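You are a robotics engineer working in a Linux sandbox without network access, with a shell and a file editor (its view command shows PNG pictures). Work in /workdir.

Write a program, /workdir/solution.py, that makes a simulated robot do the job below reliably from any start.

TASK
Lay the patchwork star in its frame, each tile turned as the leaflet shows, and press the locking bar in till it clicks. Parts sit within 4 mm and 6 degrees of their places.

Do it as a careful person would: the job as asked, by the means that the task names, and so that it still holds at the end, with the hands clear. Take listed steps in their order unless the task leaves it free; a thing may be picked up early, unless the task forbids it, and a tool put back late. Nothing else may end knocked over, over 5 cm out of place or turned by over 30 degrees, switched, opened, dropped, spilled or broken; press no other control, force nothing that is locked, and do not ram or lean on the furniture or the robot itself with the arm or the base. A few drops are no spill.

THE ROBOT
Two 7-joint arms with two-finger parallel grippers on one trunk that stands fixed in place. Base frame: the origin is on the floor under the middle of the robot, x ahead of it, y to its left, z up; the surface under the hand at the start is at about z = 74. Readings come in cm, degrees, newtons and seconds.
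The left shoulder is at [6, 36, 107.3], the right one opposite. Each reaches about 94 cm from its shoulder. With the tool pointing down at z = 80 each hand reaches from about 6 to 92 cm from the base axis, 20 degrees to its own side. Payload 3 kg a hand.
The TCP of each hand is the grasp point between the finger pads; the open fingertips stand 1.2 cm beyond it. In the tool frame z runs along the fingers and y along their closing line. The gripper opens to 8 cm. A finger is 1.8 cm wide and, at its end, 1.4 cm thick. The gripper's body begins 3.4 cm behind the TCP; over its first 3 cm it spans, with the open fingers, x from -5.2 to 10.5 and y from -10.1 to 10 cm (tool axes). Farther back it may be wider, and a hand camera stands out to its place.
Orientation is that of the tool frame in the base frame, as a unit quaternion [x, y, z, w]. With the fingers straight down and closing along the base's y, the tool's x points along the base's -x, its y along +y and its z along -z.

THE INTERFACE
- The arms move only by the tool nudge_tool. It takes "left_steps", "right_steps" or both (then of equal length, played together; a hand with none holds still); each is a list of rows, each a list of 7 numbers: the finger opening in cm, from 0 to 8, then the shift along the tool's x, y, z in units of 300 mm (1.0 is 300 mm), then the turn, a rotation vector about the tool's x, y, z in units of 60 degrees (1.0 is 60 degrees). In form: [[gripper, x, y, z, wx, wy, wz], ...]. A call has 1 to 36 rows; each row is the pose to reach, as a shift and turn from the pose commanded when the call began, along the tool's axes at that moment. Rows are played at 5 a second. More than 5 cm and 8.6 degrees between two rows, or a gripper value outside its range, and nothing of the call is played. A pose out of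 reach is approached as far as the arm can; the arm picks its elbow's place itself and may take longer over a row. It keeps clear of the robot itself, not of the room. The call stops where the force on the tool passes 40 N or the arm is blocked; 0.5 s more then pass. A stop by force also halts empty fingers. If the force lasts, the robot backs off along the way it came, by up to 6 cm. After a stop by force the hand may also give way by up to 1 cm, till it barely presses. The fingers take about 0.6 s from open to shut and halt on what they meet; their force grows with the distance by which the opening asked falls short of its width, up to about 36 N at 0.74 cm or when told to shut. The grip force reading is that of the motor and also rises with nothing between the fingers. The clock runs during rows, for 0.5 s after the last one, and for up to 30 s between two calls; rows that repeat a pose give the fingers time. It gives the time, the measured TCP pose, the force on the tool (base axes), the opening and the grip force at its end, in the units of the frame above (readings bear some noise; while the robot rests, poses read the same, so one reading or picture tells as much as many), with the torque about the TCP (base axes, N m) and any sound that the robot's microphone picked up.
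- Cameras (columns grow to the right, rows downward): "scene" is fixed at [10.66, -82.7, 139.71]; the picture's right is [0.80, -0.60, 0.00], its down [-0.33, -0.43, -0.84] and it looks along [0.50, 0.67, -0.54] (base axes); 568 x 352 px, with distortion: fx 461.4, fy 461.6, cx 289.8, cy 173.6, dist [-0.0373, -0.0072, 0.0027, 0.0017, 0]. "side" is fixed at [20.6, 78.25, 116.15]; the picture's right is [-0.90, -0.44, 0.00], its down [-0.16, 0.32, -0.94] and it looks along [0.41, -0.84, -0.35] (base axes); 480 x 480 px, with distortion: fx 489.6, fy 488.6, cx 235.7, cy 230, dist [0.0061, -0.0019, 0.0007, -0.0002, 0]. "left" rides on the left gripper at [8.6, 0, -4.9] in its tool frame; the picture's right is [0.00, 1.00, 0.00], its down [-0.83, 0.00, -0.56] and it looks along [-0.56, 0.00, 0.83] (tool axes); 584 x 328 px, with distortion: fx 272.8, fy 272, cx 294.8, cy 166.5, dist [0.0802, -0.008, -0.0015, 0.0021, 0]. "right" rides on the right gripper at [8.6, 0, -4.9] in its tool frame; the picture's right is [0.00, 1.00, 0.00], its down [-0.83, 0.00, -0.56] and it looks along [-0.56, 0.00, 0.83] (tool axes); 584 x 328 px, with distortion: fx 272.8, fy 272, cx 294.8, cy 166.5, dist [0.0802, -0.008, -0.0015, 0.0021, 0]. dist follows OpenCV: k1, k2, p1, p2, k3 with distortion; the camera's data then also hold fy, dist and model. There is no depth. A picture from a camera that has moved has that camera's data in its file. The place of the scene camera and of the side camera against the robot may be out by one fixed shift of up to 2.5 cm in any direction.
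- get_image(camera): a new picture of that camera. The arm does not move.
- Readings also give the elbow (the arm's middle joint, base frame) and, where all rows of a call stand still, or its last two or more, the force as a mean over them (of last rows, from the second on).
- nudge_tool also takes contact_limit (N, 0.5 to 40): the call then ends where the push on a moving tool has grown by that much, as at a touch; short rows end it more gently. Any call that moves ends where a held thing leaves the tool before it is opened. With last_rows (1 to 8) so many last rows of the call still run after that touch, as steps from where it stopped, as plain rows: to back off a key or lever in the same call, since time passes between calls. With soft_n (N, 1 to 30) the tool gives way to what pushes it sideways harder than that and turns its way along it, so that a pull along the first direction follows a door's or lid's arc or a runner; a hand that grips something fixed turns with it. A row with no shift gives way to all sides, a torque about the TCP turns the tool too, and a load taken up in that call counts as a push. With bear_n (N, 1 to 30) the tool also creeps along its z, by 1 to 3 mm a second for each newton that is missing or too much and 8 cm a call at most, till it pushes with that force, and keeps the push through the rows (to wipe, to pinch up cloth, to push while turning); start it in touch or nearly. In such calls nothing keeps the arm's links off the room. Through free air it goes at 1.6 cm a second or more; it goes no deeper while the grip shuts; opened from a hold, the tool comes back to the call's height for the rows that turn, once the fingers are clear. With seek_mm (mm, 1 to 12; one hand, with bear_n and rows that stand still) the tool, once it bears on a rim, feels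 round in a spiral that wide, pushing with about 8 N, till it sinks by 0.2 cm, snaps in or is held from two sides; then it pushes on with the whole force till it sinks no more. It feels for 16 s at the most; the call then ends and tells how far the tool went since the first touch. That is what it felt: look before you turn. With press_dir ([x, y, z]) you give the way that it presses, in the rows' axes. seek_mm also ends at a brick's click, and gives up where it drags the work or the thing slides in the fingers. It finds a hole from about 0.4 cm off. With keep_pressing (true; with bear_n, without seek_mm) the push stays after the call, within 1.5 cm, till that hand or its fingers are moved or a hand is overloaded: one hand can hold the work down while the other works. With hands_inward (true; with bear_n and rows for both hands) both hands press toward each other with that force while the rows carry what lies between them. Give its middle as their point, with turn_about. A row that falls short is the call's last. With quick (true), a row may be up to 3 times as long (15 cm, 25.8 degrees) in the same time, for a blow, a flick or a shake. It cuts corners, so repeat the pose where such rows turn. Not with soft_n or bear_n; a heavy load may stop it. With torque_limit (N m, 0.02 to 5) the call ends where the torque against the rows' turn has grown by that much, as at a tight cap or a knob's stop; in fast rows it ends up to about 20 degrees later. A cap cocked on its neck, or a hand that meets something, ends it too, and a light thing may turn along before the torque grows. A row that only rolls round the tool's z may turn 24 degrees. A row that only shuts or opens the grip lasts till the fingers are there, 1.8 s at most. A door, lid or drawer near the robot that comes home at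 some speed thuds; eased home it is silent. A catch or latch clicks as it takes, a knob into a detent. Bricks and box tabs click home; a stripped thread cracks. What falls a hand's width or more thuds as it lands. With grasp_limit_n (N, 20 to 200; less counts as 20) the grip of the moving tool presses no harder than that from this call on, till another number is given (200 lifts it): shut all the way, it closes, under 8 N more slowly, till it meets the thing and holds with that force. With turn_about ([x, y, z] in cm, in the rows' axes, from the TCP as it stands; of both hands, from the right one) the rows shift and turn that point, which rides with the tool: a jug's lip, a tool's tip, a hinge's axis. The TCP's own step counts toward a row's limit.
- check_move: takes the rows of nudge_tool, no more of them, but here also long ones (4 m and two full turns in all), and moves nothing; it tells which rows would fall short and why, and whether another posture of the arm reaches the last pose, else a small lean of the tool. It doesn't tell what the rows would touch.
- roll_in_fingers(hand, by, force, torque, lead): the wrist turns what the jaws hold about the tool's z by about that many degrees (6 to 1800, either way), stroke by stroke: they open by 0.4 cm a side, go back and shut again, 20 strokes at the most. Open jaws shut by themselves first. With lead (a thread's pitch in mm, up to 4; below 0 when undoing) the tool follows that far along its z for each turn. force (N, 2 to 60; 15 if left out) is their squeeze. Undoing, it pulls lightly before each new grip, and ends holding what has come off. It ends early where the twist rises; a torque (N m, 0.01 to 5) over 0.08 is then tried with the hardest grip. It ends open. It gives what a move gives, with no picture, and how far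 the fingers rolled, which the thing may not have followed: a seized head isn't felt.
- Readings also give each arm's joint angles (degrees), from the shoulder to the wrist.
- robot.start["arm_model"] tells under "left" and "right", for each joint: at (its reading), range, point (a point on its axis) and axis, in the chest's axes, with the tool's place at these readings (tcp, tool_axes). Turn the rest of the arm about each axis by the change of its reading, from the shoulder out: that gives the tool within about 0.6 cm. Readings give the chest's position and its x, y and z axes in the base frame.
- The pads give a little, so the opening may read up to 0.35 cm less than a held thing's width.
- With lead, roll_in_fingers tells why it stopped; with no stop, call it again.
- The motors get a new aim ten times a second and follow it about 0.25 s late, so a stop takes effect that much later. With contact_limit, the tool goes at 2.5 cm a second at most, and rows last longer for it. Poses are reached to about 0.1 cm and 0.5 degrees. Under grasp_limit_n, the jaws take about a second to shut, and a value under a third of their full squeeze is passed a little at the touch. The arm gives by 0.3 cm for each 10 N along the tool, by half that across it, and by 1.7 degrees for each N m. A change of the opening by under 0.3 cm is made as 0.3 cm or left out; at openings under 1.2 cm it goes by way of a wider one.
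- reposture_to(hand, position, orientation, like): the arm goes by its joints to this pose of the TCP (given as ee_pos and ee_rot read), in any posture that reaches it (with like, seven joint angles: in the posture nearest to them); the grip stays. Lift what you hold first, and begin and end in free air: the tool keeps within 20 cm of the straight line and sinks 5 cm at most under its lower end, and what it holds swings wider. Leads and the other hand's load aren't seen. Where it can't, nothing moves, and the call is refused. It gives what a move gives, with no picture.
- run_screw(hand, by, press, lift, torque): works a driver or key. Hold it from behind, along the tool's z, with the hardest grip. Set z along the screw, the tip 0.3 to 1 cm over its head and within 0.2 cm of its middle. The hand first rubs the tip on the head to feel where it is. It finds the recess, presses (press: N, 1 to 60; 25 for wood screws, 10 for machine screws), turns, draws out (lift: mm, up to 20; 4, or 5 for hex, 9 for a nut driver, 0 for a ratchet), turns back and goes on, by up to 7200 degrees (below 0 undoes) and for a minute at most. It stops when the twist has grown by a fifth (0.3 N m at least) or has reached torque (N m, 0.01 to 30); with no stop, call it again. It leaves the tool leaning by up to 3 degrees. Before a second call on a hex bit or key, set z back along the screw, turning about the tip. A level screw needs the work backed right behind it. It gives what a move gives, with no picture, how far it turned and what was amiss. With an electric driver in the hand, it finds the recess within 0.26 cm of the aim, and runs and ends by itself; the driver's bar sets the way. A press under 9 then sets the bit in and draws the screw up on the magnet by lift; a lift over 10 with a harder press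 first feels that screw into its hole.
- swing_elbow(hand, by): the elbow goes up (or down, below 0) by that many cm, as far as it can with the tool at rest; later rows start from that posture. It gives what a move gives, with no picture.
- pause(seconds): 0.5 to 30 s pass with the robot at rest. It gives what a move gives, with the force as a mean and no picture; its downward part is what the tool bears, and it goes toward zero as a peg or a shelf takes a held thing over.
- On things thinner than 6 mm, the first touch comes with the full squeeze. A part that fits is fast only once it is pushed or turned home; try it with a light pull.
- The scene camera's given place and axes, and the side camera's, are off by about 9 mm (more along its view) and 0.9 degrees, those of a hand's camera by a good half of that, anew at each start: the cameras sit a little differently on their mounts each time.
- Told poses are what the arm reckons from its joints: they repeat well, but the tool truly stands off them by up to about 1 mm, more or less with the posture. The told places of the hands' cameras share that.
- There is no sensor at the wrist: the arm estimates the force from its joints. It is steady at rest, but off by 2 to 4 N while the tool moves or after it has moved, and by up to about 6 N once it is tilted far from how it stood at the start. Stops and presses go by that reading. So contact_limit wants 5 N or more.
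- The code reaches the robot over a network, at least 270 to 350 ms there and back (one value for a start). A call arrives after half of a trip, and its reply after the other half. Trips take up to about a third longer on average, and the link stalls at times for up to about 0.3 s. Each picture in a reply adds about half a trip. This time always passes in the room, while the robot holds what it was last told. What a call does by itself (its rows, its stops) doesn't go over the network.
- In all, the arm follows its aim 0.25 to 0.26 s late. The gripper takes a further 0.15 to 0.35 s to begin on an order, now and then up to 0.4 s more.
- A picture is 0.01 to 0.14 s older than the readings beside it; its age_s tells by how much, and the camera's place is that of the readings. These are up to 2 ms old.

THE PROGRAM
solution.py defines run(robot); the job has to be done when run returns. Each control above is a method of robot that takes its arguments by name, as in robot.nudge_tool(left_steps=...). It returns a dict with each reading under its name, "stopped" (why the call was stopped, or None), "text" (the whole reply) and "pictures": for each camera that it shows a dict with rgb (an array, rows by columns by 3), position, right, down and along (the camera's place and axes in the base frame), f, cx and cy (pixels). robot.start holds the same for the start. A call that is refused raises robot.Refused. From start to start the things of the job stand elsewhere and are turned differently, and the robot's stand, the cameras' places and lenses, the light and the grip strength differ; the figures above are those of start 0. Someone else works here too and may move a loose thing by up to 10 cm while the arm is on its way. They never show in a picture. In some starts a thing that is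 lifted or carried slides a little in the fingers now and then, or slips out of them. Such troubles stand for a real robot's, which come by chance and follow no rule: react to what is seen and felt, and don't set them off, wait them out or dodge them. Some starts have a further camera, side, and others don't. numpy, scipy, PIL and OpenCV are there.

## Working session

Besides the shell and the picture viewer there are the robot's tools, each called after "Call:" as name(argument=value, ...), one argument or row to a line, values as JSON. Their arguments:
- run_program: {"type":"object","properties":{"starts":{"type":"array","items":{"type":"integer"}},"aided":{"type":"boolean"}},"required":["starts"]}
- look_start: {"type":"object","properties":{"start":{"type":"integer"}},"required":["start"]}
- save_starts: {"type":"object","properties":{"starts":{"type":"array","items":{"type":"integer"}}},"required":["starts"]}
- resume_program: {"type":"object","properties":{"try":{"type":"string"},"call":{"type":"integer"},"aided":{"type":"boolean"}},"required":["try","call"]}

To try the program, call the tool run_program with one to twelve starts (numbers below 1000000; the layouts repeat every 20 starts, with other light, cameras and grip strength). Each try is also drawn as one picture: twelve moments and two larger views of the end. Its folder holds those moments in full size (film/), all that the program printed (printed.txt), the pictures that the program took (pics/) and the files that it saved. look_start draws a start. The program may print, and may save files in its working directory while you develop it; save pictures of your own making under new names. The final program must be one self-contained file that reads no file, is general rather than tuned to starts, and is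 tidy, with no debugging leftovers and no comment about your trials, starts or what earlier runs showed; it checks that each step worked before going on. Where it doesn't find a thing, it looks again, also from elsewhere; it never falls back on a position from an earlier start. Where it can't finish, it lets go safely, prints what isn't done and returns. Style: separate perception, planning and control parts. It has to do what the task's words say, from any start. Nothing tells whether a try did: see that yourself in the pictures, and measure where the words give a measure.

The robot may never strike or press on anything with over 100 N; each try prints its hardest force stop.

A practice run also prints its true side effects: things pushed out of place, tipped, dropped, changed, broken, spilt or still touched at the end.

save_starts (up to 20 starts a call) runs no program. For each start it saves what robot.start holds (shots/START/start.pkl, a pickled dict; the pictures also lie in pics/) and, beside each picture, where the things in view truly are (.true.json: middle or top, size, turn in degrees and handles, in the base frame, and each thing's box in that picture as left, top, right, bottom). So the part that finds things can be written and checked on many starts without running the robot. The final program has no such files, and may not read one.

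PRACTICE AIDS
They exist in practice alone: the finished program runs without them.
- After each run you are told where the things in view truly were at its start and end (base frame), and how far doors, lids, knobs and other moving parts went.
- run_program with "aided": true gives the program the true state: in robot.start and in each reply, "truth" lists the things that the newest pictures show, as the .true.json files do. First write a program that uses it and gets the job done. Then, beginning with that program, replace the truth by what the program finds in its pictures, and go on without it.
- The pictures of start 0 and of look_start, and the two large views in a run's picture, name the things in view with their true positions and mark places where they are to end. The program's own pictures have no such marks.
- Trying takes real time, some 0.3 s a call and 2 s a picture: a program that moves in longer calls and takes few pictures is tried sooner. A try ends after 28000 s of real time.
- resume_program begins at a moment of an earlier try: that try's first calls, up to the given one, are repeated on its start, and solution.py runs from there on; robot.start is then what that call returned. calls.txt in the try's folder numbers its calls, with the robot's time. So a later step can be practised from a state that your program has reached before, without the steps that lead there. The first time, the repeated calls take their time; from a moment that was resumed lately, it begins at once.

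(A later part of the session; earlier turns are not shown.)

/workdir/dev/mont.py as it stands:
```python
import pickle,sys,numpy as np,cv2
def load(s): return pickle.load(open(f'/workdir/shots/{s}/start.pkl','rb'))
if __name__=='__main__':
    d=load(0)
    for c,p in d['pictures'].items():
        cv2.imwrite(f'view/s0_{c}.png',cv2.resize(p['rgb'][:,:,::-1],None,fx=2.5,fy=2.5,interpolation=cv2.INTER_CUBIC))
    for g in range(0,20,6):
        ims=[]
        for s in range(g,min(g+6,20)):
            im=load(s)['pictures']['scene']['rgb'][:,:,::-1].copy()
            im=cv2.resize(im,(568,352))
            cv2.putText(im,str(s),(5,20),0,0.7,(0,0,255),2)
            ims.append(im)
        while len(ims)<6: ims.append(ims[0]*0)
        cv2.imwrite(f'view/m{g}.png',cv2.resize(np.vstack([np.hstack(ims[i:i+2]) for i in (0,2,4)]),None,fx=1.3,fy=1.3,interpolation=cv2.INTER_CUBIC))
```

View /workdir/view/leaf.png

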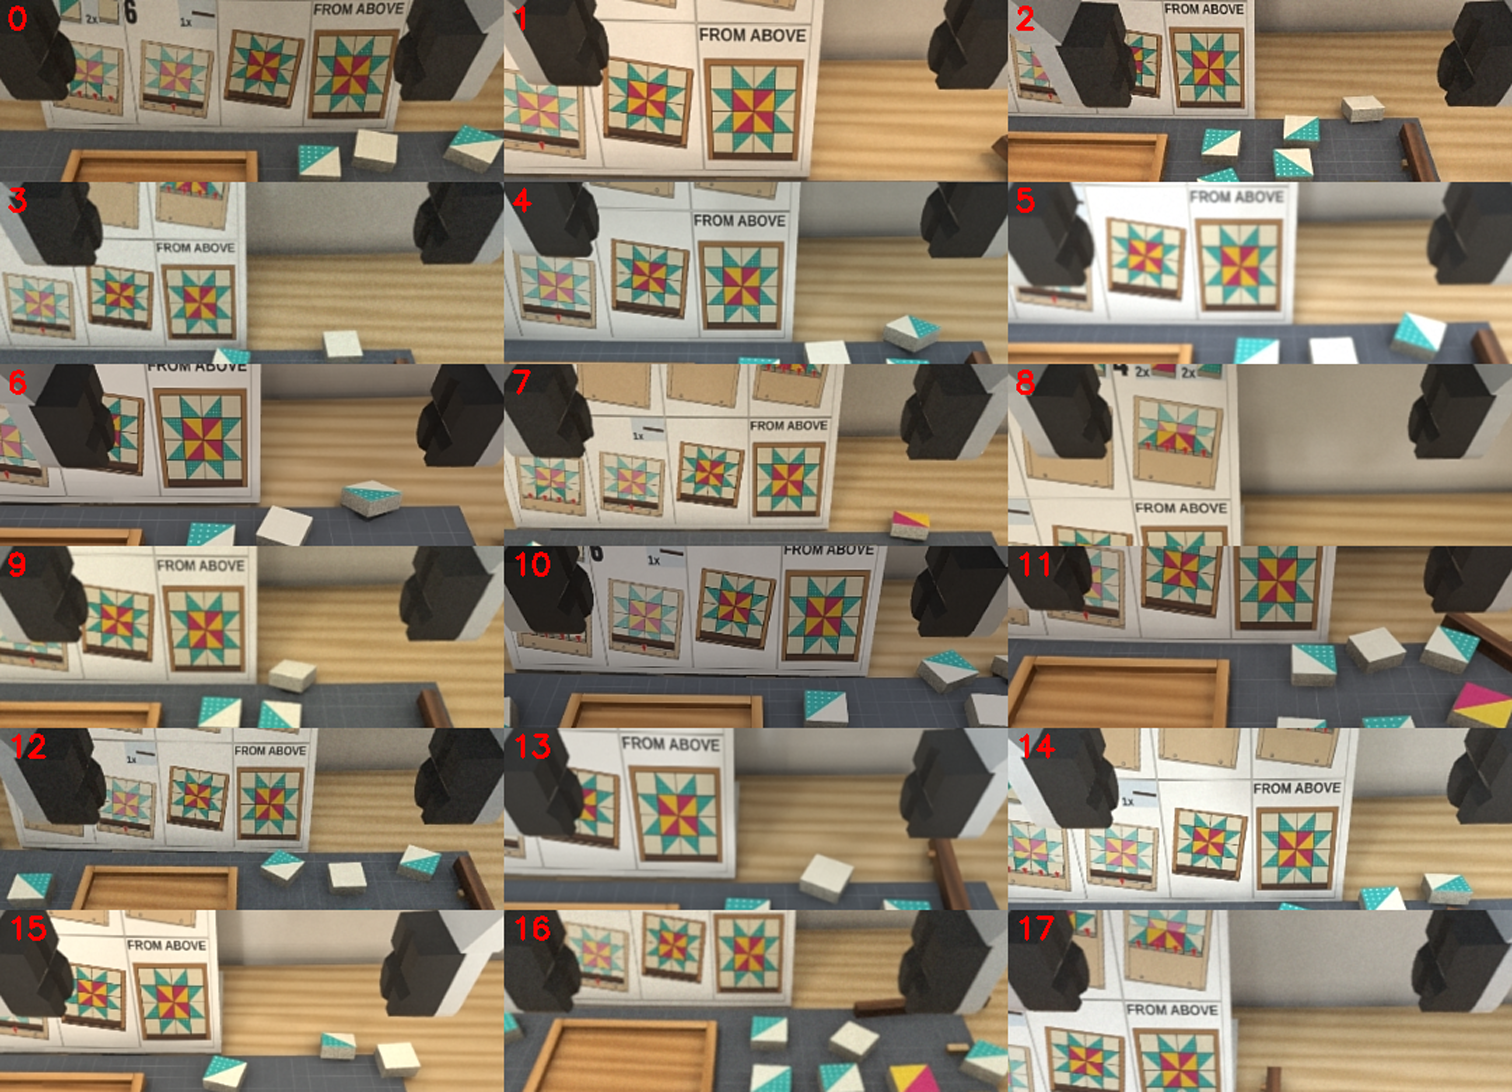

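```bash
cd /workdir; cat > dev/xbase.py <<'E'
import math, pickle, time
import numpy as np, cv2
from scipy.spatial.transform import Rotation as Rot

def down(yaw=0., lean=0., roll=0.):
    return Rot.from_euler('z',yaw,degrees=True).as_matrix()@np.diag([-1.,1,-1])@Rot.from_euler('yx',[lean,roll],degrees=True).as_matrix()
class X:
    def __init__(s,robot):
        s.r=robot; s.last=robot.start; s.g={h:min(8.,robot.start[h+'_finger_gap']) for h in('left','right')}; s.n=0; s.pics=[]
    def pose(s,h): return np.array(s.last[h+'_ee_pos']),Rot.from_quat(s.last[h+'_ee_rot']).as_matrix()
    def rows(s,h,p,R,g,step=3.,ang=7.):
        p0,R0=s.pose(h); d=R0.T@(np.array(p)-p0); w=Rot.from_matrix(R0.T@R).as_rotvec(degrees=True)
        n=max(1,math.ceil(max(np.linalg.norm(d)/step,np.linalg.norm(w)/ang)))
        return [[g,*(d*k/n/30),*(w*k/n/60)] for k in range(1,n+1)]
    def go(s,h,p,R=None,g=None,step=3.,ang=7.,hold=1,verbose=False,**kw):
        if R is None: R=s.pose(h)[1]
        if g is not None: s.g[h]=g
        while True:
            rows=s.rows(h,p,R,s.g[h],step,ang); part=len(rows)>36-hold
            rows=rows[:36] if part else rows+rows[-1:]*hold
            t=time.time()
            s.last=s.r.nudge_tool(**{h+'_steps':[[float(x) for x in r] for r in rows]},**kw)
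            if not part or s.last['stopped']: break
        p1,R1=s.pose(h)
        print(h,'go',np.round(p,2),'err',np.round(p1-p,2),np.round(Rot.from_matrix(R1@R.T).as_rotvec(degrees=True),2),'t',s.last['clock'],'rt %.1f'%(time.time()-t),s.last['stopped'],'F',s.last[h+'_ft_force'],'gap',s.last[h+'_finger_gap'],s.last[h+'_finger_force'],'q',s.last[h+'_joint angles'])
        if verbose: print(s.last['text'],list(s.last.keys()))
        return s.last
    def pic(s,c):
        t=time.time(); r=s.r.get_image(camera=c); p=r['pictures'][c]
        s.pics.append((c,p,s.pose(c) if c in('left','right') else None)); pickle.dump(s.pics,open('pics.pkl','wb'))
        print('pic',len(s.pics)-1,c,'rt %.1f'%(time.time()-t)); return r
E
cat dev/xbase.py - > solution.py <<'E'
def run(robot):
    x=X(robot)
    x.go('right',[62,-15,98],down(0,0),verbose=True)
    r=x.pic('right'); print(r['text'],list(r.keys()))
    # leaflet
    x.go('right',[82,-20,90],down(0,0)); x.pic('right')
    x.go('right',[80,-14,93],down(0,-20)); x.pic('right')
    x.go('right',[80,-14,93],down(0,20)); x.pic('right')
    x.go('right',[70,-7,92],down(0,0)); x.pic('right')
    x.go('right',[62,-7,85],down(0,0)); x.pic('right')
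    x.go('right',[58,-7,80.5],down(0,0)); x.pic('right')
    x.go('right',[66,-7,82],down(0,0)); x.pic('right')
    x.go('right',[66,-12,84],down(90,0)); x.pic('right')
    x.go('right',[66,-12,88],down(0,0))
    x.go('right',[70,-55,88],down(0,0)); x.pic('right')
    x.go('right',[74,-56,82],down(90,0)); x.pic('right')
    x.go('right',[74,-56,86],down(0,0))
    x.go('right',[74,-56,82],down(-80,0)); x.pic('right')
    x.go('right',[64,-52,82],down(0,0),g=0); x.pic('right')
    print(robot.check_move(right_steps=[[8,-1.0,0,0,0,0,0],[8,-1.5,0,0,0,0,0]]))
E
```

```text
(no output)
```

Call:
run_program(
  starts=[0],
  aided=true,
)

```text
start 0: the program ran to its end; ended at 49 s after 29 calls; force stops 0; side effects: none; picture: runs/003_start0/film.png
truly, at the start (base frame, cm): plain tile middle [49.3, 6.5, 74.9], turned 13.0 degrees; star point tile middle [68.9, 9.8, 75.9], turned 87.0 degrees; star point tile middle [78.3, -43.2, 75.9], turned -36.0 degrees; plain tile middle [53.6, 23.0, 75.9], turned 122.0 degrees; star point tile middle [84.4, 26.8, 75.4], turned 94.0 degrees; pinwheel tile middle [51.7, -7.7, 75.7], turned -95.0 degrees; pinwheel tile middle [69.6, 33.9, 75.9], turned 125.0 degrees; star point tile middle [75.9, -25.9, 75.9], turned -4.0 degrees; star point tile middle [80.9, 17.7, 75.9], turned -157.0 degrees; pinwheel tile middle [68.4, 26.7, 75.9], turned 84.0 degrees; pinwheel tile middle [66.1, -41.3, 75.9], turned -159.0 degrees; star point tile middle [67.2, -25.9, 75.9], turned 175.0 degrees; plain tile middle [78.1, -32.4, 75.9], turned 75.0 degrees; star point tile middle [73.0, 19.6, 75.9], turned 69.0 degrees; star point tile middle [67.4, -33.9, 75.9], turned 3.0 degrees; plain tile middle [59.3, -34.8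, 75.9], turned -168.0 degrees
truly, at the end (base frame, cm): plain tile middle [49.3, 6.5, 74.9], turned 13.0 degrees; star point tile middle [68.9, 9.8, 75.9], turned 87.0 degrees; star point tile middle [78.3, -43.2, 75.9], turned -36.0 degrees; plain tile middle [53.6, 23.0, 75.9], turned 122.0 degrees; star point tile middle [84.4, 26.8, 75.4], turned 94.0 degrees; pinwheel tile middle [51.7, -7.7, 75.7], turned -95.0 degrees; pinwheel tile middle [69.6, 33.9, 75.9], turned 125.0 degrees; star point tile middle [75.9, -25.9, 75.9], turned -4.0 degrees; star point tile middle [80.9, 17.7, 75.9], turned -157.0 degrees; pinwheel tile middle [68.4, 26.7, 75.9], turned 84.0 degrees; pinwheel tile middle [66.1, -41.3, 75.9], turned -159.0 degrees; star point tile middle [67.2, -25.9, 75.9], turned 175.0 degrees; plain tile middle [78.1, -32.4, 75.9], turned 75.0 degrees; star point tile middle [73.0, 19.6, 75.9], turned 69.0 degrees; star point tile middle [67.4, -33.9, 75.9], turned 3.0 degrees; plain tile middle [59.3, -34.8, 75.9], turned -168.0 degrees
ight hand would fall short: row 1, 2 (row 1: the arm is stretched; short by 9.0 cm and 0.0 degrees; no clear posture reaches the last pose from here)', 'right hand would fall short': 'row 1, 2 (row 1: the arm is stretched; short by 9.0 cm and 0.0 degrees; no clear posture reaches the last pose from here)', 'truth': [{'name': 'plain tile', 'centre': [49.3, 6.5, 74.9], 'size': [4.4, 4.4, 1.8], 'yaw': 13.0, 'tilt': 0, 'foot_top_z': [74.0, 75.8]}, {'name': 'star point tile', 'centre': [68.9, 9.8, 75.9], 'size': [4.4, 4.4, 1.8], 'yaw': 87.0, 'tilt': 0, 'foot_top_z': [75.0, 76.8]}, {'name': 'star point tile', 'centre': [78.3, -43.2, 75.9], 'size': [4.4, 4.4, 1.8], 'yaw': -36.0, 'tilt': 0, 'foot_top_z': [75.0, 76.8]}, {'name':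 'plain tile', 'centre': [53.6, 23.0, 75.9], 'size': [4.4, 4.4, 1.8], 'yaw': 122.0, 'tilt': 0, 'foot_top_z': [75.0, 76.8]}, {'name': 'star point tile', 'centre': [84.4, 26.8, 75.4], 'size': [4.4, 4.4, 1.8], 'yaw': 94.0, 'tilt': 15, 'foot_top_z': [74.0, 76.8]}, {'name': 'pinwheel tile', 'centre': [51.7, -7.7, 75.7], 'size': [4.4, 4.4, 1.8], 'yaw': -95.0, 'tilt': 23, 'foot_top_z': [74.0, 77.5]}, {'name': 'pinwheel tile', 'centre': [69.6, 33.9, 75.9], 'size': [4.4, 4.4, 1.8], 'yaw': 125.0, 'tilt': 0, 'foot_top_z': [75.0, 76.8]}, {'name': 'star point tile', 'centre': [75.9, -25.9, 75.9], 'size': [4.4, 4.4, 1.8], 'yaw': -4.0, 'tilt': 0, 'foot_top_z': [75.0, 76.8]}, {'name': 'star point tile', 'centre': [80.9, 17.7, 75.9], 'size': [4.4, 4.4, 1.8], 'yaw': -157.0, 'tilt': 0, 'foot_top_z': [75.0, 76.8]}, {'name': 'pinwheel tile', 'centre': [68.4, 26.7, 75.9], 'size': [4.4, 4.4, 1.8], 'yaw': 84.0, 'tilt': 0, 'foot_top_z': [75.0, 76.8]}, {'name': 'pinwheel tile', 'centre': [66.1, -41.3, 75.9], 'size': [4.4, 4.4, 1.8], 'yaw': -159.0, 'tilt': 0, 'foot_top_z': [75.0, 76.8]}, {'name': 'star point tile', 'centre': [67.2, -25.9, 75.9], 'size': [4.4, 4.4, 1.8], 'yaw': 175.0, 'tilt': 0, 'foot_top_z': [75.0, 76.8]}, {'name': 'plain tile', 'centre': [78.1, -32.4, 75.9], 'size': [4.4, 4.4, 1.8], 'yaw': 75.0, 'tilt': 0, 'foot_top_z': [75.0, 76.8]}, {'name': 'star point tile', 'centre': [73.0, 19.6, 75.9], 'size': [4.4, 4.4, 1.8], 'yaw': 69.0, 'tilt': 0, 'foot_top_z': [75.0, 76.8]}, {'name': 'star point tile', 'centre': [67.4, -33.9, 75.9], 'size': [4.4, 4.4, 1.8], 'yaw': 3.0, 'tilt': 0, 'foot_top_z': [75.0, 76.8]}, {'name': 'plain tile', 'centre': [59.3, -34.8, 75.9], 'size': [4.4, 4.4, 1.8], 'yaw': -168.0, 'tilt': 0, 'foot_top_z': [75.0, 76.8]}], 'pictures': {}}
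```

```bash
cd /workdir; ls runs/003_start0 runs/003_start0/pics; cut -c1-330 runs/003_start0/printed.txt; head -8 runs/003_start0/calls.txt | cut -c1-200
cat > dev/sheet.py <<'E'
import sys,pickle,cv2,numpy as np
run=sys.argv[1]; idx=[int(a) for a in sys.argv[2].split(',')]; sc=float(sys.argv[3]) if len(sys.argv)>3 else 1.3
cols=int(sys.argv[4]) if len(sys.argv)>4 else 2
P=pickle.load(open(run+'/pics.pkl','rb'))
ims=[]
for i in idx:
    im=P[i][1]['rgb'][:,:,::-1]
    if P[i][0] in('left','right'): im=im[::-1,::-1]
    im=cv2.resize(im,(int(584*sc),int(328*sc)),interpolation=cv2.INTER_CUBIC); cv2.putText(im,str(i),(5,20),0,0.7,(0,0,255),2); ims.append(im)
while len(ims)%cols: ims.append(ims[0]*0)
cv2.imwrite('/workdir/view/sheet.png',np.vstack([np.hstack(ims[i:i+cols]) for i in range(0,len(ims),cols)]))
E
python3 dev/sheet.py runs/003_start0 1,2,3,4,5,6,7,8,9,10,11,12 1.2
```

```text
runs/003_start0:
calls.txt
film
film.png
pics
pics.pkl
printed.txt
solution.py

runs/003_start0/pics:
000_left.json
000_left.png
000_right.json
000_right.png
000_scene.json
000_scene.png
000_side.json
000_side.png
002_right.json
002_right.png
004_right.json
004_right.png
007_right.json
007_right.png
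009_right.json
009_right.png
012_right.json
012_right.png
014_right.json
014_right.png
016_right.json
016_right.png
019_right.json
019_right.png
022_right.json
022_right.png
026_right.json
026_right.png
028_right.json
028_right.png
032_right.json
032_right.png
035_right.json
035_right.png
right go [ 62 -15  98] err [-0.01  0.06 -0.07] [0.   0.11 0.  ] t 1.6 rt 1.1 None F [0.5, 0.0, 0.0] gap 8.02 0.0 q [16.0, 14.2, 4.8, 114.1, -1.5, 51.8, 21.7]
clock: 1.6
left_ee_pos: [50.25, 28.45, 105.28]
left_ee_rot: [0.0, 1.0, 0.0, 0.0]
left_ft_force: [1.5, -0.5, -0.9]
left_torque: [0.09, 0.15, 0.05]
left_finger_gap: 8.02
left_finger_force: 0.1
left_joint angles: [3.6, -15.8, 5.8, 138.7, 1.9, 57.0, 8.2]
left_elbow: [5.2, 35.21, 139.91]
right_ee_pos: [61.99, -14.94, 97.93]
right_ee_rot: [0.0, 1.0, 0.0, -0.001]
right_ft_force: [0.5, 0.0, 0.0]
right_torque: [-0.07, -0.14, 0.27]
right_finger_gap: 8.02
right_finger_force: 0.0
right_joint angles: [16.0, 14.2, 4.8, 114.1, -1.5, 51.8, 21.7]
right_elbow: [20.9, -30.99, 135.9]
right joints allow a turn about the tool's z of: [100.0, -260.0]
chest position: [-0.01, -0.01, 107.29]
chest axes: [[1.0, 0.0001, 0.0], [-0.0001, 1.0, 0.0], [0.0, 0.0, 1.0]] ['stopped', 'text', 'clock', 'left_ee_pos', 'left_ee_rot', 'left_ft_force', 'left_torque', 'left_finger_gap', 'left_finger_force', 'left_joint angles', 'left_elbow', 'right_ee_pos', 'right_ee_rot', 'right_ft_force', 'right_torque', 'right_finger_gap', 'right_
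pic 0 right rt 1.1
taken ['stopped', 'text', 'taken', 'truth', 'pictures']
right go [ 82 -20  90] err [-0.03 -0.05  0.1 ] [0. 0. 0.] t 4.9 rt 2.3 None F [0.9, -1.2, 0.9] gap 8.02 0.0 q [10.6, 54.2, 2.0, 60.2, -1.8, 65.7, 12.6]
pic 1 right rt 1.1
right go [ 80 -14  93] err [-0.02  0.07  0.06] [-0.04 -0.04  0.23] t 7.1 rt 1.6 None F [0.1, -0.8, 2.0] gap 8.02 0.0 q [18.8, 39.8, -1.9, 87.3, -8.4, 34.0, 23.4]
pic 2 right rt 1.0
right go [ 80 -14  93] err [-0.05 -0.02 -0.04] [  0.23 -11.05  -0.04] t 9.7 rt 1.5 None F [0.9, -0.7, -0.7] gap 8.02 0.1 q [14.9, 69.2, 3.2, 27.3, -0.3, 92.1, 16.4]
pic 3 right rt 1.0
right go [70 -7 92] err [ 0.   -0.01 -0.03] [0.11 0.11 0.11] t 12.5 rt 1.7 None F [0.5, -1.2, 1.3] gap 8.02 0.1 q [22.1, 36.2, 2.8, 88.9, -1.9, 55.1, 25.3]
pic 4 right rt 1.1
right go [62 -7 85] err [-0.01 -0.01  0.03] [-0.34 -0.23  0.  ] t 14.9 rt 1.8 None F [1.8, -0.8, 0.0] gap 8.02 0.2 q [24.6, 31.2, 3.0, 109.2, -2.9, 39.6, 29.3]
pic 5 right rt 1.1
right go [58.  -7.  80.5] err [-0.01  0.01 -0.03] [ 0.11  0.23 -0.46] t 17.2 rt 1.4 None F [0.4, 0.1, 1.1] gap 8.02 0.1 q [25.8, 32.1, 3.2, 116.6, -3.0, 31.6, 31.5]
pic 6 right rt 1.3
right go [66 -7 82] err [ 0.03 -0.03  0.03] [0.11 0.23 0.11] t 19.4 rt 1.9 None F [0.6, -0.8, 1.3] gap 8.02 0.0 q [23.0, 39.7, 3.0, 99.3, -2.6, 41.2, 27.2]
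pic 7 right rt 1.2
right go [ 66 -12  84] err [-0.01  0.07 -0.01] [-0.   -0.49  0.16] t 23.7 rt 3.9 None F [1.1, -0.6, 0.3] gap 8.02 0.0 q [3.6, 36.3, 19.7, 105.1, -18.0, 41.1, -56.8]
pic 8 right rt 1.2
right go [ 66 -12  88] err [-0.03  0.    0.02] [-0.11  0.    0.23] t 27.9 rt 2.4 None F [0.0, -0.6, -0.6] gap 8.02 0.1 q [18.0, 30.4, 4.2, 105.3, -3.2, 44.4, 23.7]
right go [ 70 -55  88] err [-0.11 -0.03 -0.04] [-0.11  0.23 -0.23] t 32.1 rt 2.6 None F [1.5, 0.4, 0.3] gap 8.02 0.0 q [-13.8, 33.6, -3.1, 99.8, 2.2, 46.8, -17.7]
pic 9 right rt 1.1
right go [ 74 -56  82] err [-0.01  0.02  0.  ] [ 0.41 -0.08  0.16] t 36.4 rt 2.7 None F [1.2, -0.8, 0.3] gap 8.02 0.1 q [-27.3, 47.3, 13.3, 87.0, -12.8, 47.3, -99.6]
pic 10 right rt 1.0
right go [ 74 -56  86] err [0.01 0.04 0.03] [-0.34  0.   -0.34] t 40.6 rt 3.0 None F [0.4, -1.2, 0.6] gap 8.02 0.1 q [-13.5, 42.3, -3.4, 87.8, 2.6, 49.9, -17.4]
right go [ 74 -56  82] err [ 0.05  0.01 -0.03] [ 0.09 -0.07  0.14] t 44.1 rt 3.0 None F [1.0, -0.1, 0.8] gap 8.02 0.0 q [-2.7, 48.0, -16.9, 86.6, 17.2, 47.9, 54.0]
pic 11 right rt 1.0
right go [ 64 -52  82] err [-0.11 -0.04  0.05] [ 0.   -0.11  0.11] t 48.2 rt 2.2 None F [1.1, -1.0, 0.3] gap 0.0 27.3 q [-12.9, 30.7, -2.5, 115.9, 2.5, 33.3, -17.2]
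pic 12 right rt 1.0
{'stopped': None, 'text': 'right hand would fall short: row 1, 2 (row 1: the arm is stretched; short by 9.0 cm and 0.0 degrees; no clear posture reaches the last pose from here)', 'right hand would fall short': 'row 1, 2 (row 1: the arm is stretched; short by 9.0 cm and 0.0 degrees; no clear posture reaches the last pose from he
1 1.6 s nudge_tool
2 1.9 s get_image
3 4.9 s nudge_tool
4 5.3 s get_image
5 7.1 s nudge_tool
6 7.5 s get_image
7 9.7 s nudge_tool
8 10.0 s get_image
```

View /workdir/view/sheet.png

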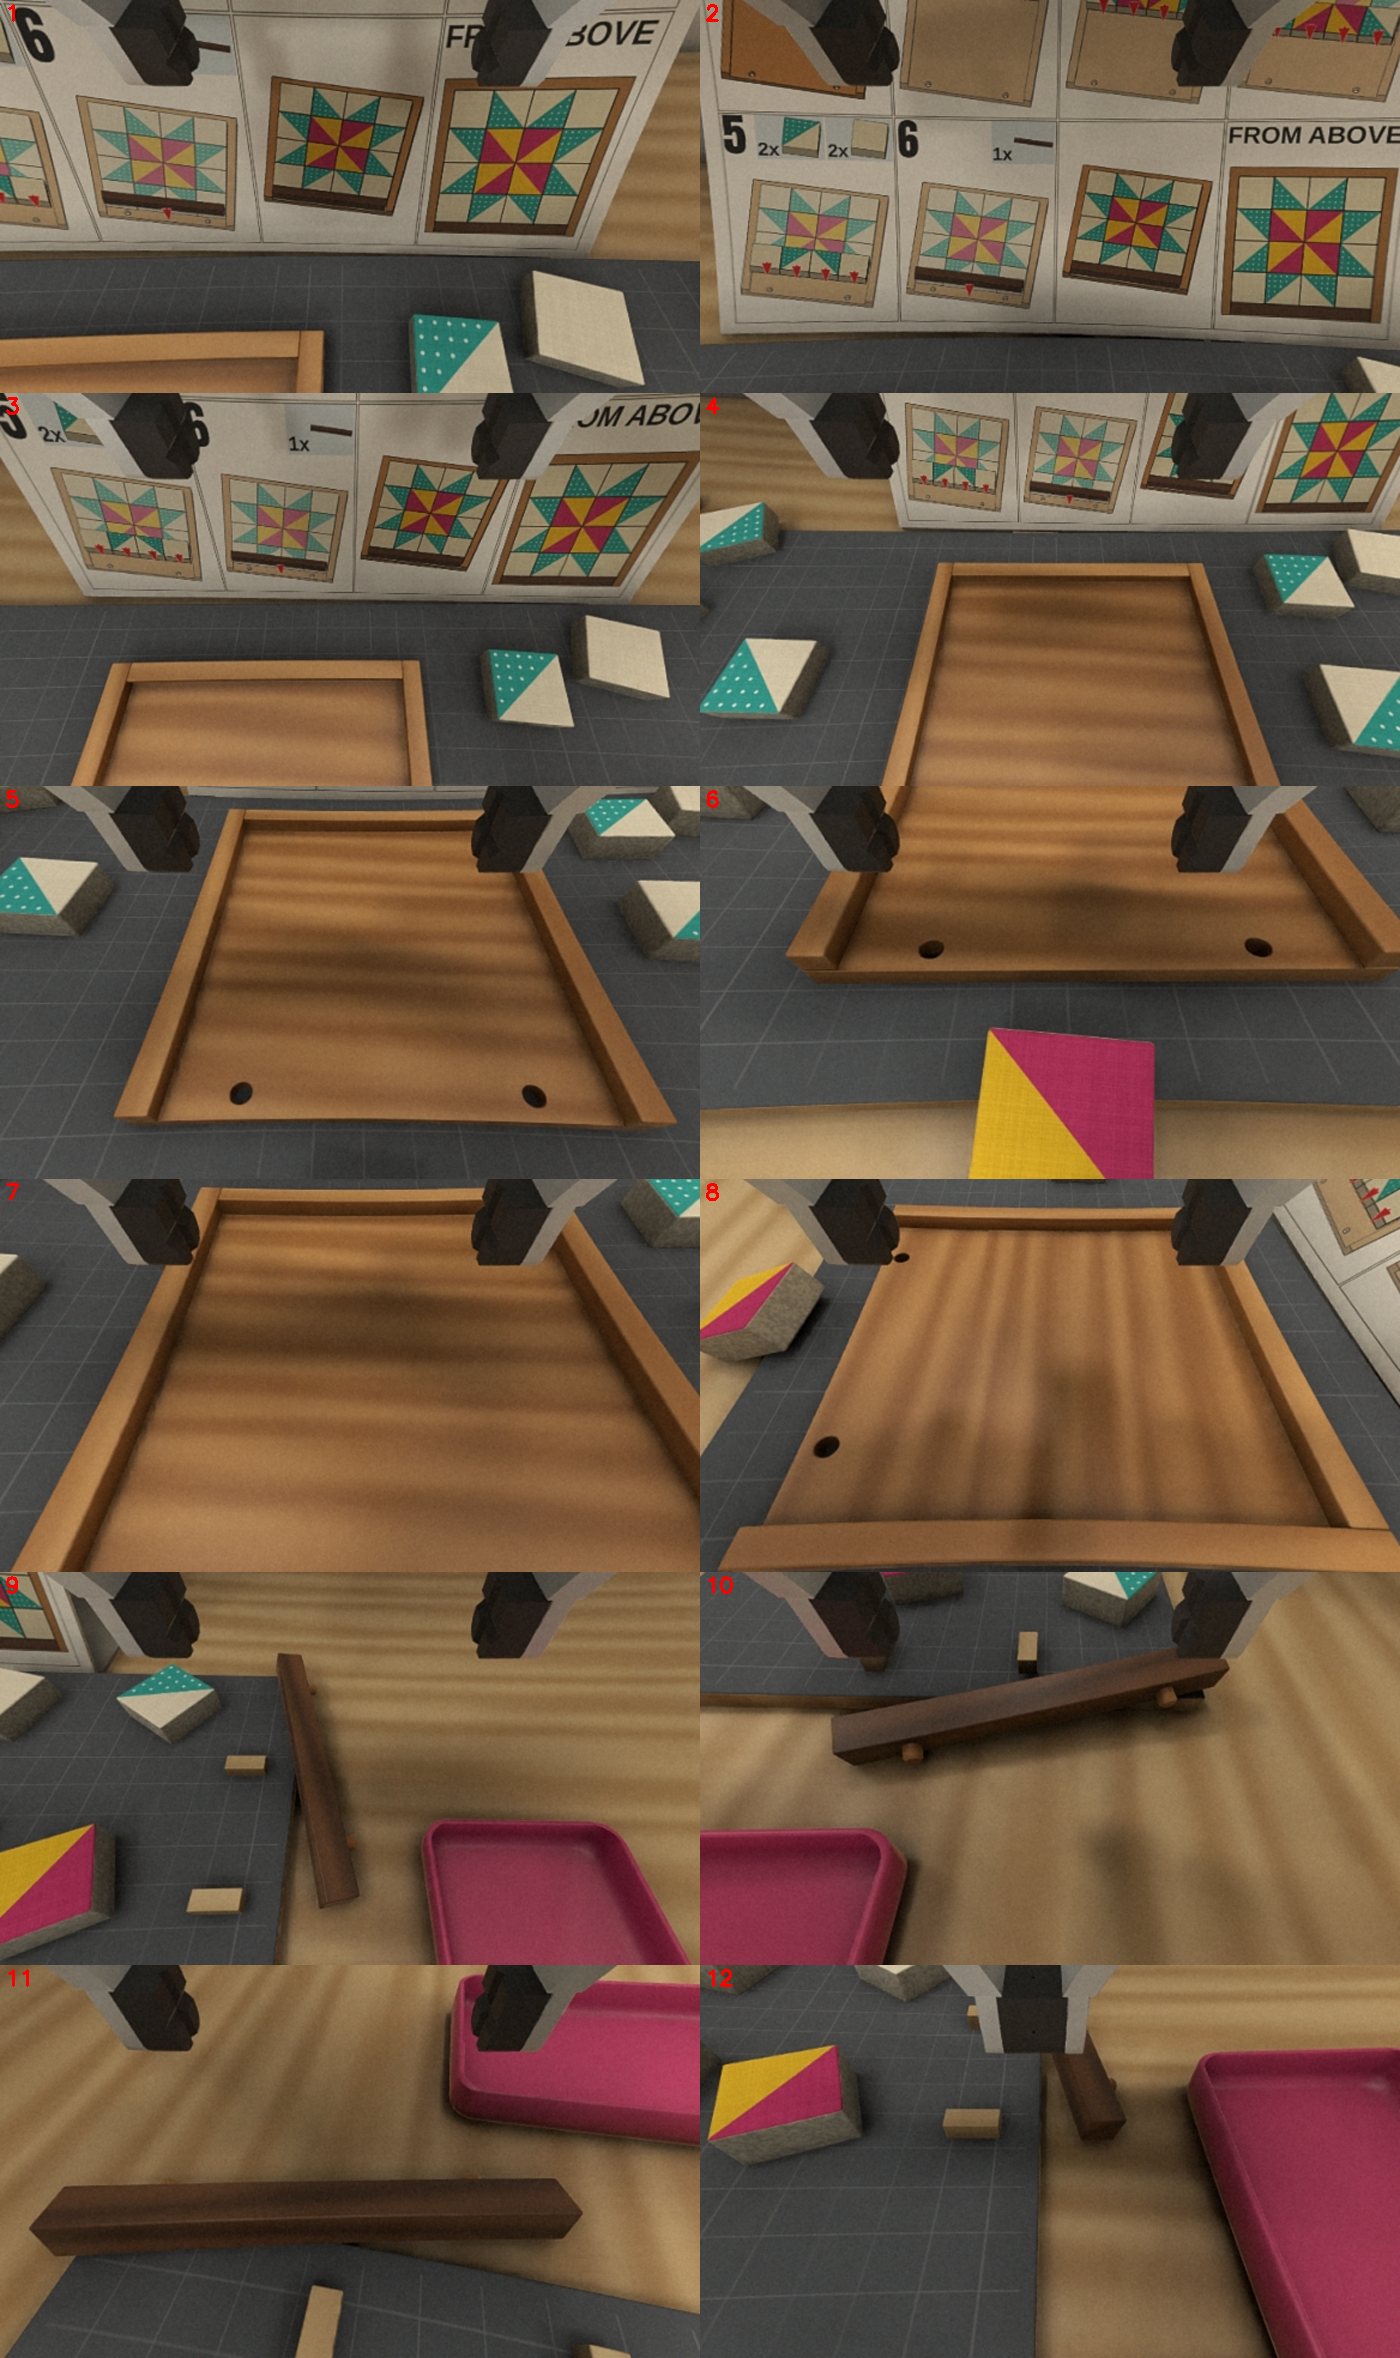

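```bash
cd /workdir; cat > dev/col.py <<'E'
import sys,json; sys.path.insert(0,'dev')
from mont import *
P=pickle.load(open('runs/003_start0/pics.pkl','rb'))
a=cv2.resize(P[2][1]['rgb'][::-1,::-1,::-1][95:280,424:584],None,fx=4,fy=4,interpolation=cv2.INTER_CUBIC)
b=cv2.resize(P[10][1]['rgb'][::-1,::-1,::-1][40:225,95:455],None,fx=3,fy=3,interpolation=cv2.INTER_CUBIC)
b=(255*(b/255.)**0.6).astype(np.uint8)
cv2.imwrite('view/z.png',np.hstack([a,np.vstack([b,np.zeros((740-555,1080,3),np.uint8)])]))
def proj(p,X):
    d=np.array(X)-p['position']; z=d@p['along']; x=d@p['right']/z; y=d@p['down']/z
    k1,k2,p1,p2,_=p['dist']; r=x*x+y*y; k=1+k1*r+k2*r*r
    return p['cx']+p['f']*(x*k+2*p1*x*y+p2*(r+2*x*x)),p['cy']+p['fy']*(y*k+p1*(r+2*y*y)+2*p2*x*y)
def col(p,X):
    u,v=proj(p,X); h,w=p['rgb'].shape[:2]
    if 3<u<w-3 and 3<v<250: return p['rgb'][int(v)-1:int(v)+2,int(u)-1:int(u)+2].reshape(-1,3).mean(0)
for s in range(0,20):
  d=load(s)
  for c in('right',):
    p=d['pictures'][c]; T=json.load(open(f'shots/{s}/pics/000_{c}.true.json'))['things']; R={}
    for t in T:
        if t['tilt']: continue
        for k in range(4):
            a=np.radians(t['yaw']+45+90*k); v=col(p,np.array(t['centre'])+[1.2*np.cos(a),1.2*np.sin(a),.9])
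            if v is not None: R.setdefault((t['name'][:2],k),[]).append(v)
    if s<2: print({k:np.median(v,0).round().astype(int).tolist() for k,v in sorted(R.items())})
    im=p['rgb'].reshape(-1,3).astype(float); sat=1-im.min(1)/np.maximum(im.max(1),1)
    mat=np.median(im[(sat<.25)&(im.max(1)>40)&(im.max(1)<120)],0); wood=np.median(im[(sat>.25)&(im[:,0]>im[:,1])&(im[:,1]>im[:,2])&(im[:,0]>110)],0)
    print(s,c,'mat',mat,'wood',wood,{k:np.median(v,0).round().astype(int).tolist() for k,v in sorted(R.items()) if k in(('pl',0),('st',1),('st',3),('pi',1),('pi',3))})
E
python3 dev/col.py
```

```text
{('pi', 0): [181, 52, 90], ('pi', 1): [192, 95, 72], ('pi', 2): [223, 177, 41], ('pi', 3): [199, 109, 68], ('pl', 0): [215, 201, 168], ('pl', 1): [214, 199, 166], ('pl', 2): [212, 197, 165], ('pl', 3): [214, 199, 168], ('st', 0): [60, 150, 135], ('st', 1): [147, 180, 155], ('st', 2): [217, 203, 171], ('st', 3): [140, 181, 156]}
0 right mat [77. 77. 76.] wood [160. 122.  78.] {('pi', 1): [192, 95, 72], ('pi', 3): [199, 109, 68], ('pl', 0): [215, 201, 168], ('st', 1): [147, 180, 155], ('st', 3): [140, 181, 156]}
{('pi', 0): [221, 64, 109], ('pi', 1): [255, 206, 47], ('pi', 2): [254, 201, 45], ('pi', 3): [255, 206, 46], ('pl', 0): [254, 236, 198], ('pl', 1): [254, 237, 199], ('pl', 2): [253, 229, 192], ('pl', 3): [253, 236, 198], ('st', 0): [88, 184, 166], ('st', 1): [183, 193, 166], ('st', 2): [238, 215, 179], ('st', 3): [161, 190, 165]}
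1 right mat [89. 87. 84.] wood [188. 139.  87.] {('pi', 1): [255, 206, 47], ('pi', 3): [255, 206, 46], ('pl', 0): [254, 236, 198], ('st', 1): [183, 193, 166], ('st', 3): [161, 190, 165]}
2 right mat [87. 86. 86.] wood [183. 144.  98.] {('pi', 1): [229, 132, 78], ('pi', 3): [226, 128, 75], ('pl', 0): [224, 207, 177], ('st', 1): [80, 178, 165], ('st', 3): [87, 186, 172]}
3 right mat [77. 83. 87.] wood [174. 147. 103.] {('pi', 1): [191, 147, 80], ('pi', 3): [196, 149, 82], ('pl', 0): [210, 211, 190], ('st', 1): [150, 201, 187], ('st', 3): [91, 176, 167]}
4 right mat [84. 92. 98.] wood [179. 147. 102.] {('pi', 1): [213, 130, 95], ('pi', 3): [215, 134, 98], ('pl', 0): [235, 236, 220], ('st', 1): [237, 244, 231], ('st', 3): [235, 242, 228]}
5 right mat [ 95. 101. 108.] wood [222. 179. 127.] {('pi', 1): [250, 174, 129], ('pi', 3): [252, 185, 125], ('pl', 0): [255, 255, 248], ('st', 1): [178, 243, 243], ('st', 3): [165, 240, 240]}
6 right mat [76. 77. 80.] wood [163. 127.  84.] {('pi', 1): [218, 177, 50], ('pi', 3): [204, 163, 39], ('pl', 0): [215, 204, 185], ('st', 1): [206, 195, 174], ('st', 3): [197, 184, 164]}
7 right mat [84. 85. 84.] wood [179. 142.  95.] {('pi', 1): [209, 144, 59], ('pi', 3): [213, 154, 56], ('pl', 0): [239, 228, 200], ('st', 1): [229, 223, 191], ('st', 3): [233, 223, 192]}
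8 right mat [77. 77. 77.] wood [177. 140.  92.] {('pi', 1): [226, 159, 66], ('pi', 3): [226, 164, 63], ('st', 1): [203, 202, 175], ('st', 3): [146, 178, 155]}
9 right mat [80. 82. 80.] wood [180. 144.  92.] {('pi', 1): [225, 182, 46], ('pi', 3): [224, 179, 45], ('pl', 0): [211, 200, 169], ('st', 1): [162, 208, 181], ('st', 3): [220, 229, 196]}
10 right mat [66. 68. 72.] wood [145. 115.  81.] {('pi', 1): [156, 55, 85], ('pi', 3): [158, 52, 90], ('pl', 0): [176, 171, 161], ('st', 1): [160, 159, 150], ('st', 3): [165, 159, 152]}
11 right mat [75. 76. 79.] wood [165. 130.  88.] {('pi', 1): [204, 180, 76], ('pi', 3): [210, 183, 66], ('pl', 0): [202, 195, 177], ('st', 1): [196, 193, 176], ('st', 3): [162, 160, 154]}
12 right mat [77. 81. 83.] wood [167. 140. 100.] {('pi', 1): [207, 172, 50], ('pi', 3): [209, 174, 53], ('pl', 0): [222, 217, 195], ('st', 1): [166, 195, 177], ('st', 3): [160, 197, 178]}
13 right mat [78. 83. 87.] wood [168. 134.  91.] {('pi', 1): [190, 102, 85], ('pi', 3): [190, 90, 93], ('pl', 0): [220, 215, 195], ('st', 1): [75, 166, 159], ('st', 3): [88, 172, 166]}
14 right mat [ 94. 100. 107.] wood [203. 165. 117.] {('pi', 1): [240, 158, 102], ('pi', 3): [226, 147, 108], ('pl', 0): [251, 252, 243], ('st', 1): [91, 204, 201], ('st', 3): [83, 202, 200]}
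15 right mat [93. 93. 92.] wood [200. 158. 105.] {('pi', 1): [241, 177, 70], ('pi', 3): [245, 184, 69], ('pl', 0): [255, 252, 216], ('st', 1): [142, 207, 184], ('st', 3): [160, 214, 190]}
16 right mat [90. 91. 91.] wood [185. 151. 105.] {('pi', 1): [207, 115, 93], ('pi', 3): [213, 119, 92], ('pl', 0): [230, 227, 204], ('st', 1): [127, 189, 171], ('st', 3): [142, 190, 173]}
17 right mat [ 91.  97. 103.] wood [211. 172. 125.] {('pi', 1): [233, 147, 102], ('pi', 3): [247, 200, 101], ('pl', 0): [253, 254, 252], ('st', 1): [200, 240, 224], ('st', 3): [197, 244, 237]}
18 right mat [68. 71. 78.] wood [163. 133.  98.] {('pl', 0): [192, 186, 173], ('st', 1): [175, 170, 159], ('st', 3): [179, 178, 167]}
19 right mat [79. 81. 83.] wood [184. 145.  98.] {('pi', 1): [200, 97, 80], ('pi', 3): [203, 100, 80], ('pl', 0): [209, 197, 173], ('st', 1): [167, 203, 184], ('st', 3): [164, 206, 184]}
```

View /workdir/view/z.png

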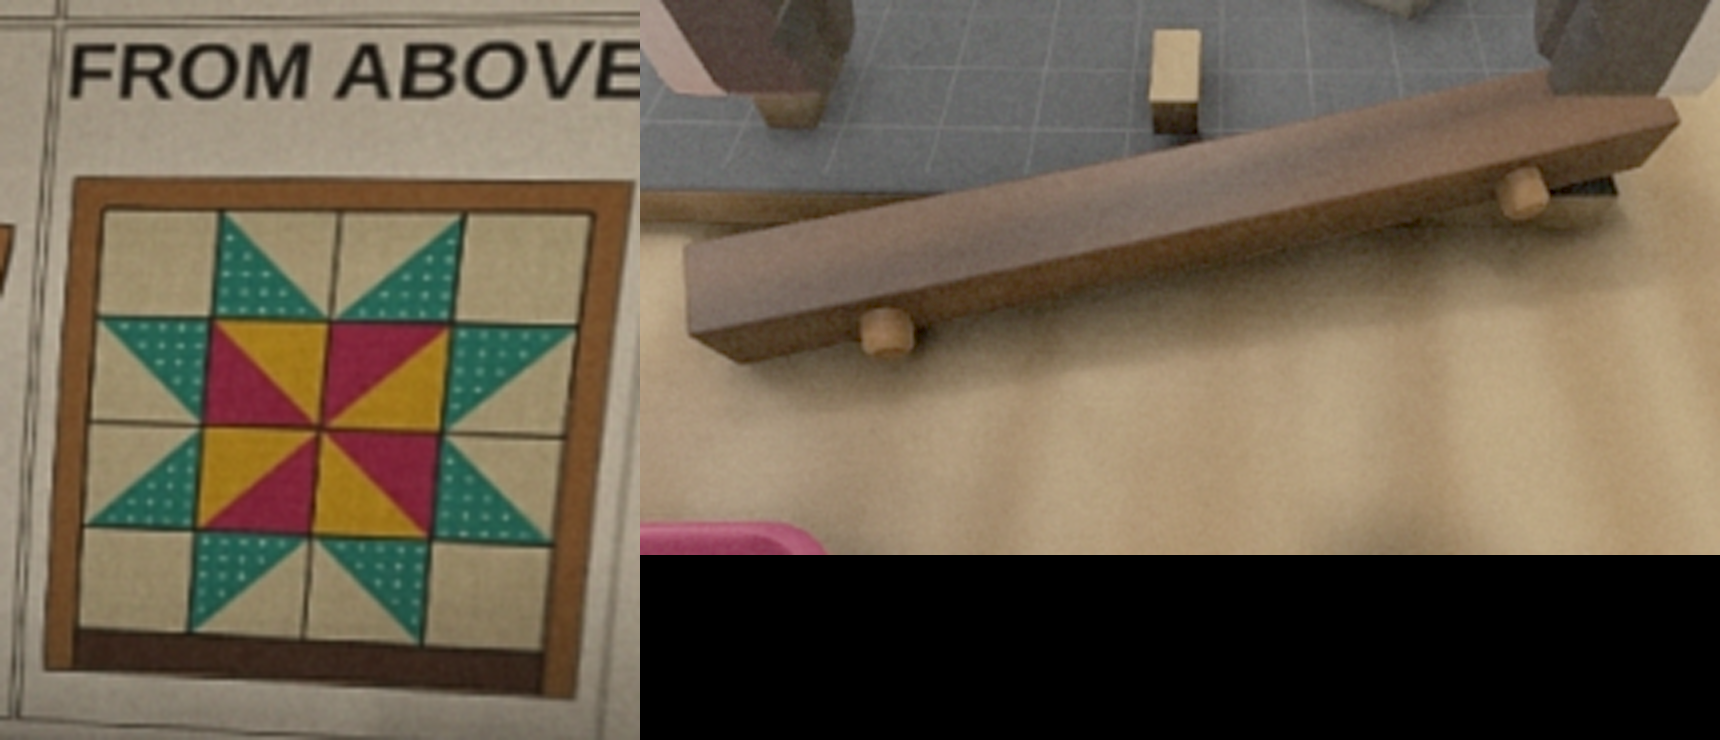

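```bash
cd /workdir
cat dev/xbase.py - > solution.py <<'E'
def run(robot):
    x=X(robot)
    for h,s in (('right',-1),('left',1)):
        x.go(h,[45,46*s,103],down(0,0),step=4.5)
    for h,s in (('left',1),('right',-1)):
        for p,yaw,lean in [((54,38,97),0,15),((72,42,97),0,10),((72,18,97),0,10),((54,14,97),0,15),
                           ((64,4,88),0,10),((62,12,88),-80*s,10),((62,14,88),80*s,15),((64,14,90),140*s,20),((60,14,88),0,-20)]:
            x.go(h,[p[0],p[1]*s,p[2]],down(yaw,lean),step=4.5,ang=8.4,hold=0); x.pic(h)
        if h=='left': x.go(h,[45,46*s,103],down(0,0),step=4.5,ang=8.4)
    h='right'
    for p,yaw,lean in [((68,-48,90),0,5),((72,-45,86),80,0),((72,-52,86),-80,0)]:
        x.go(h,p,down(yaw,lean),step=4.5,ang=8.4,hold=0); x.pic(h)
E
```

```text
(no output)
```

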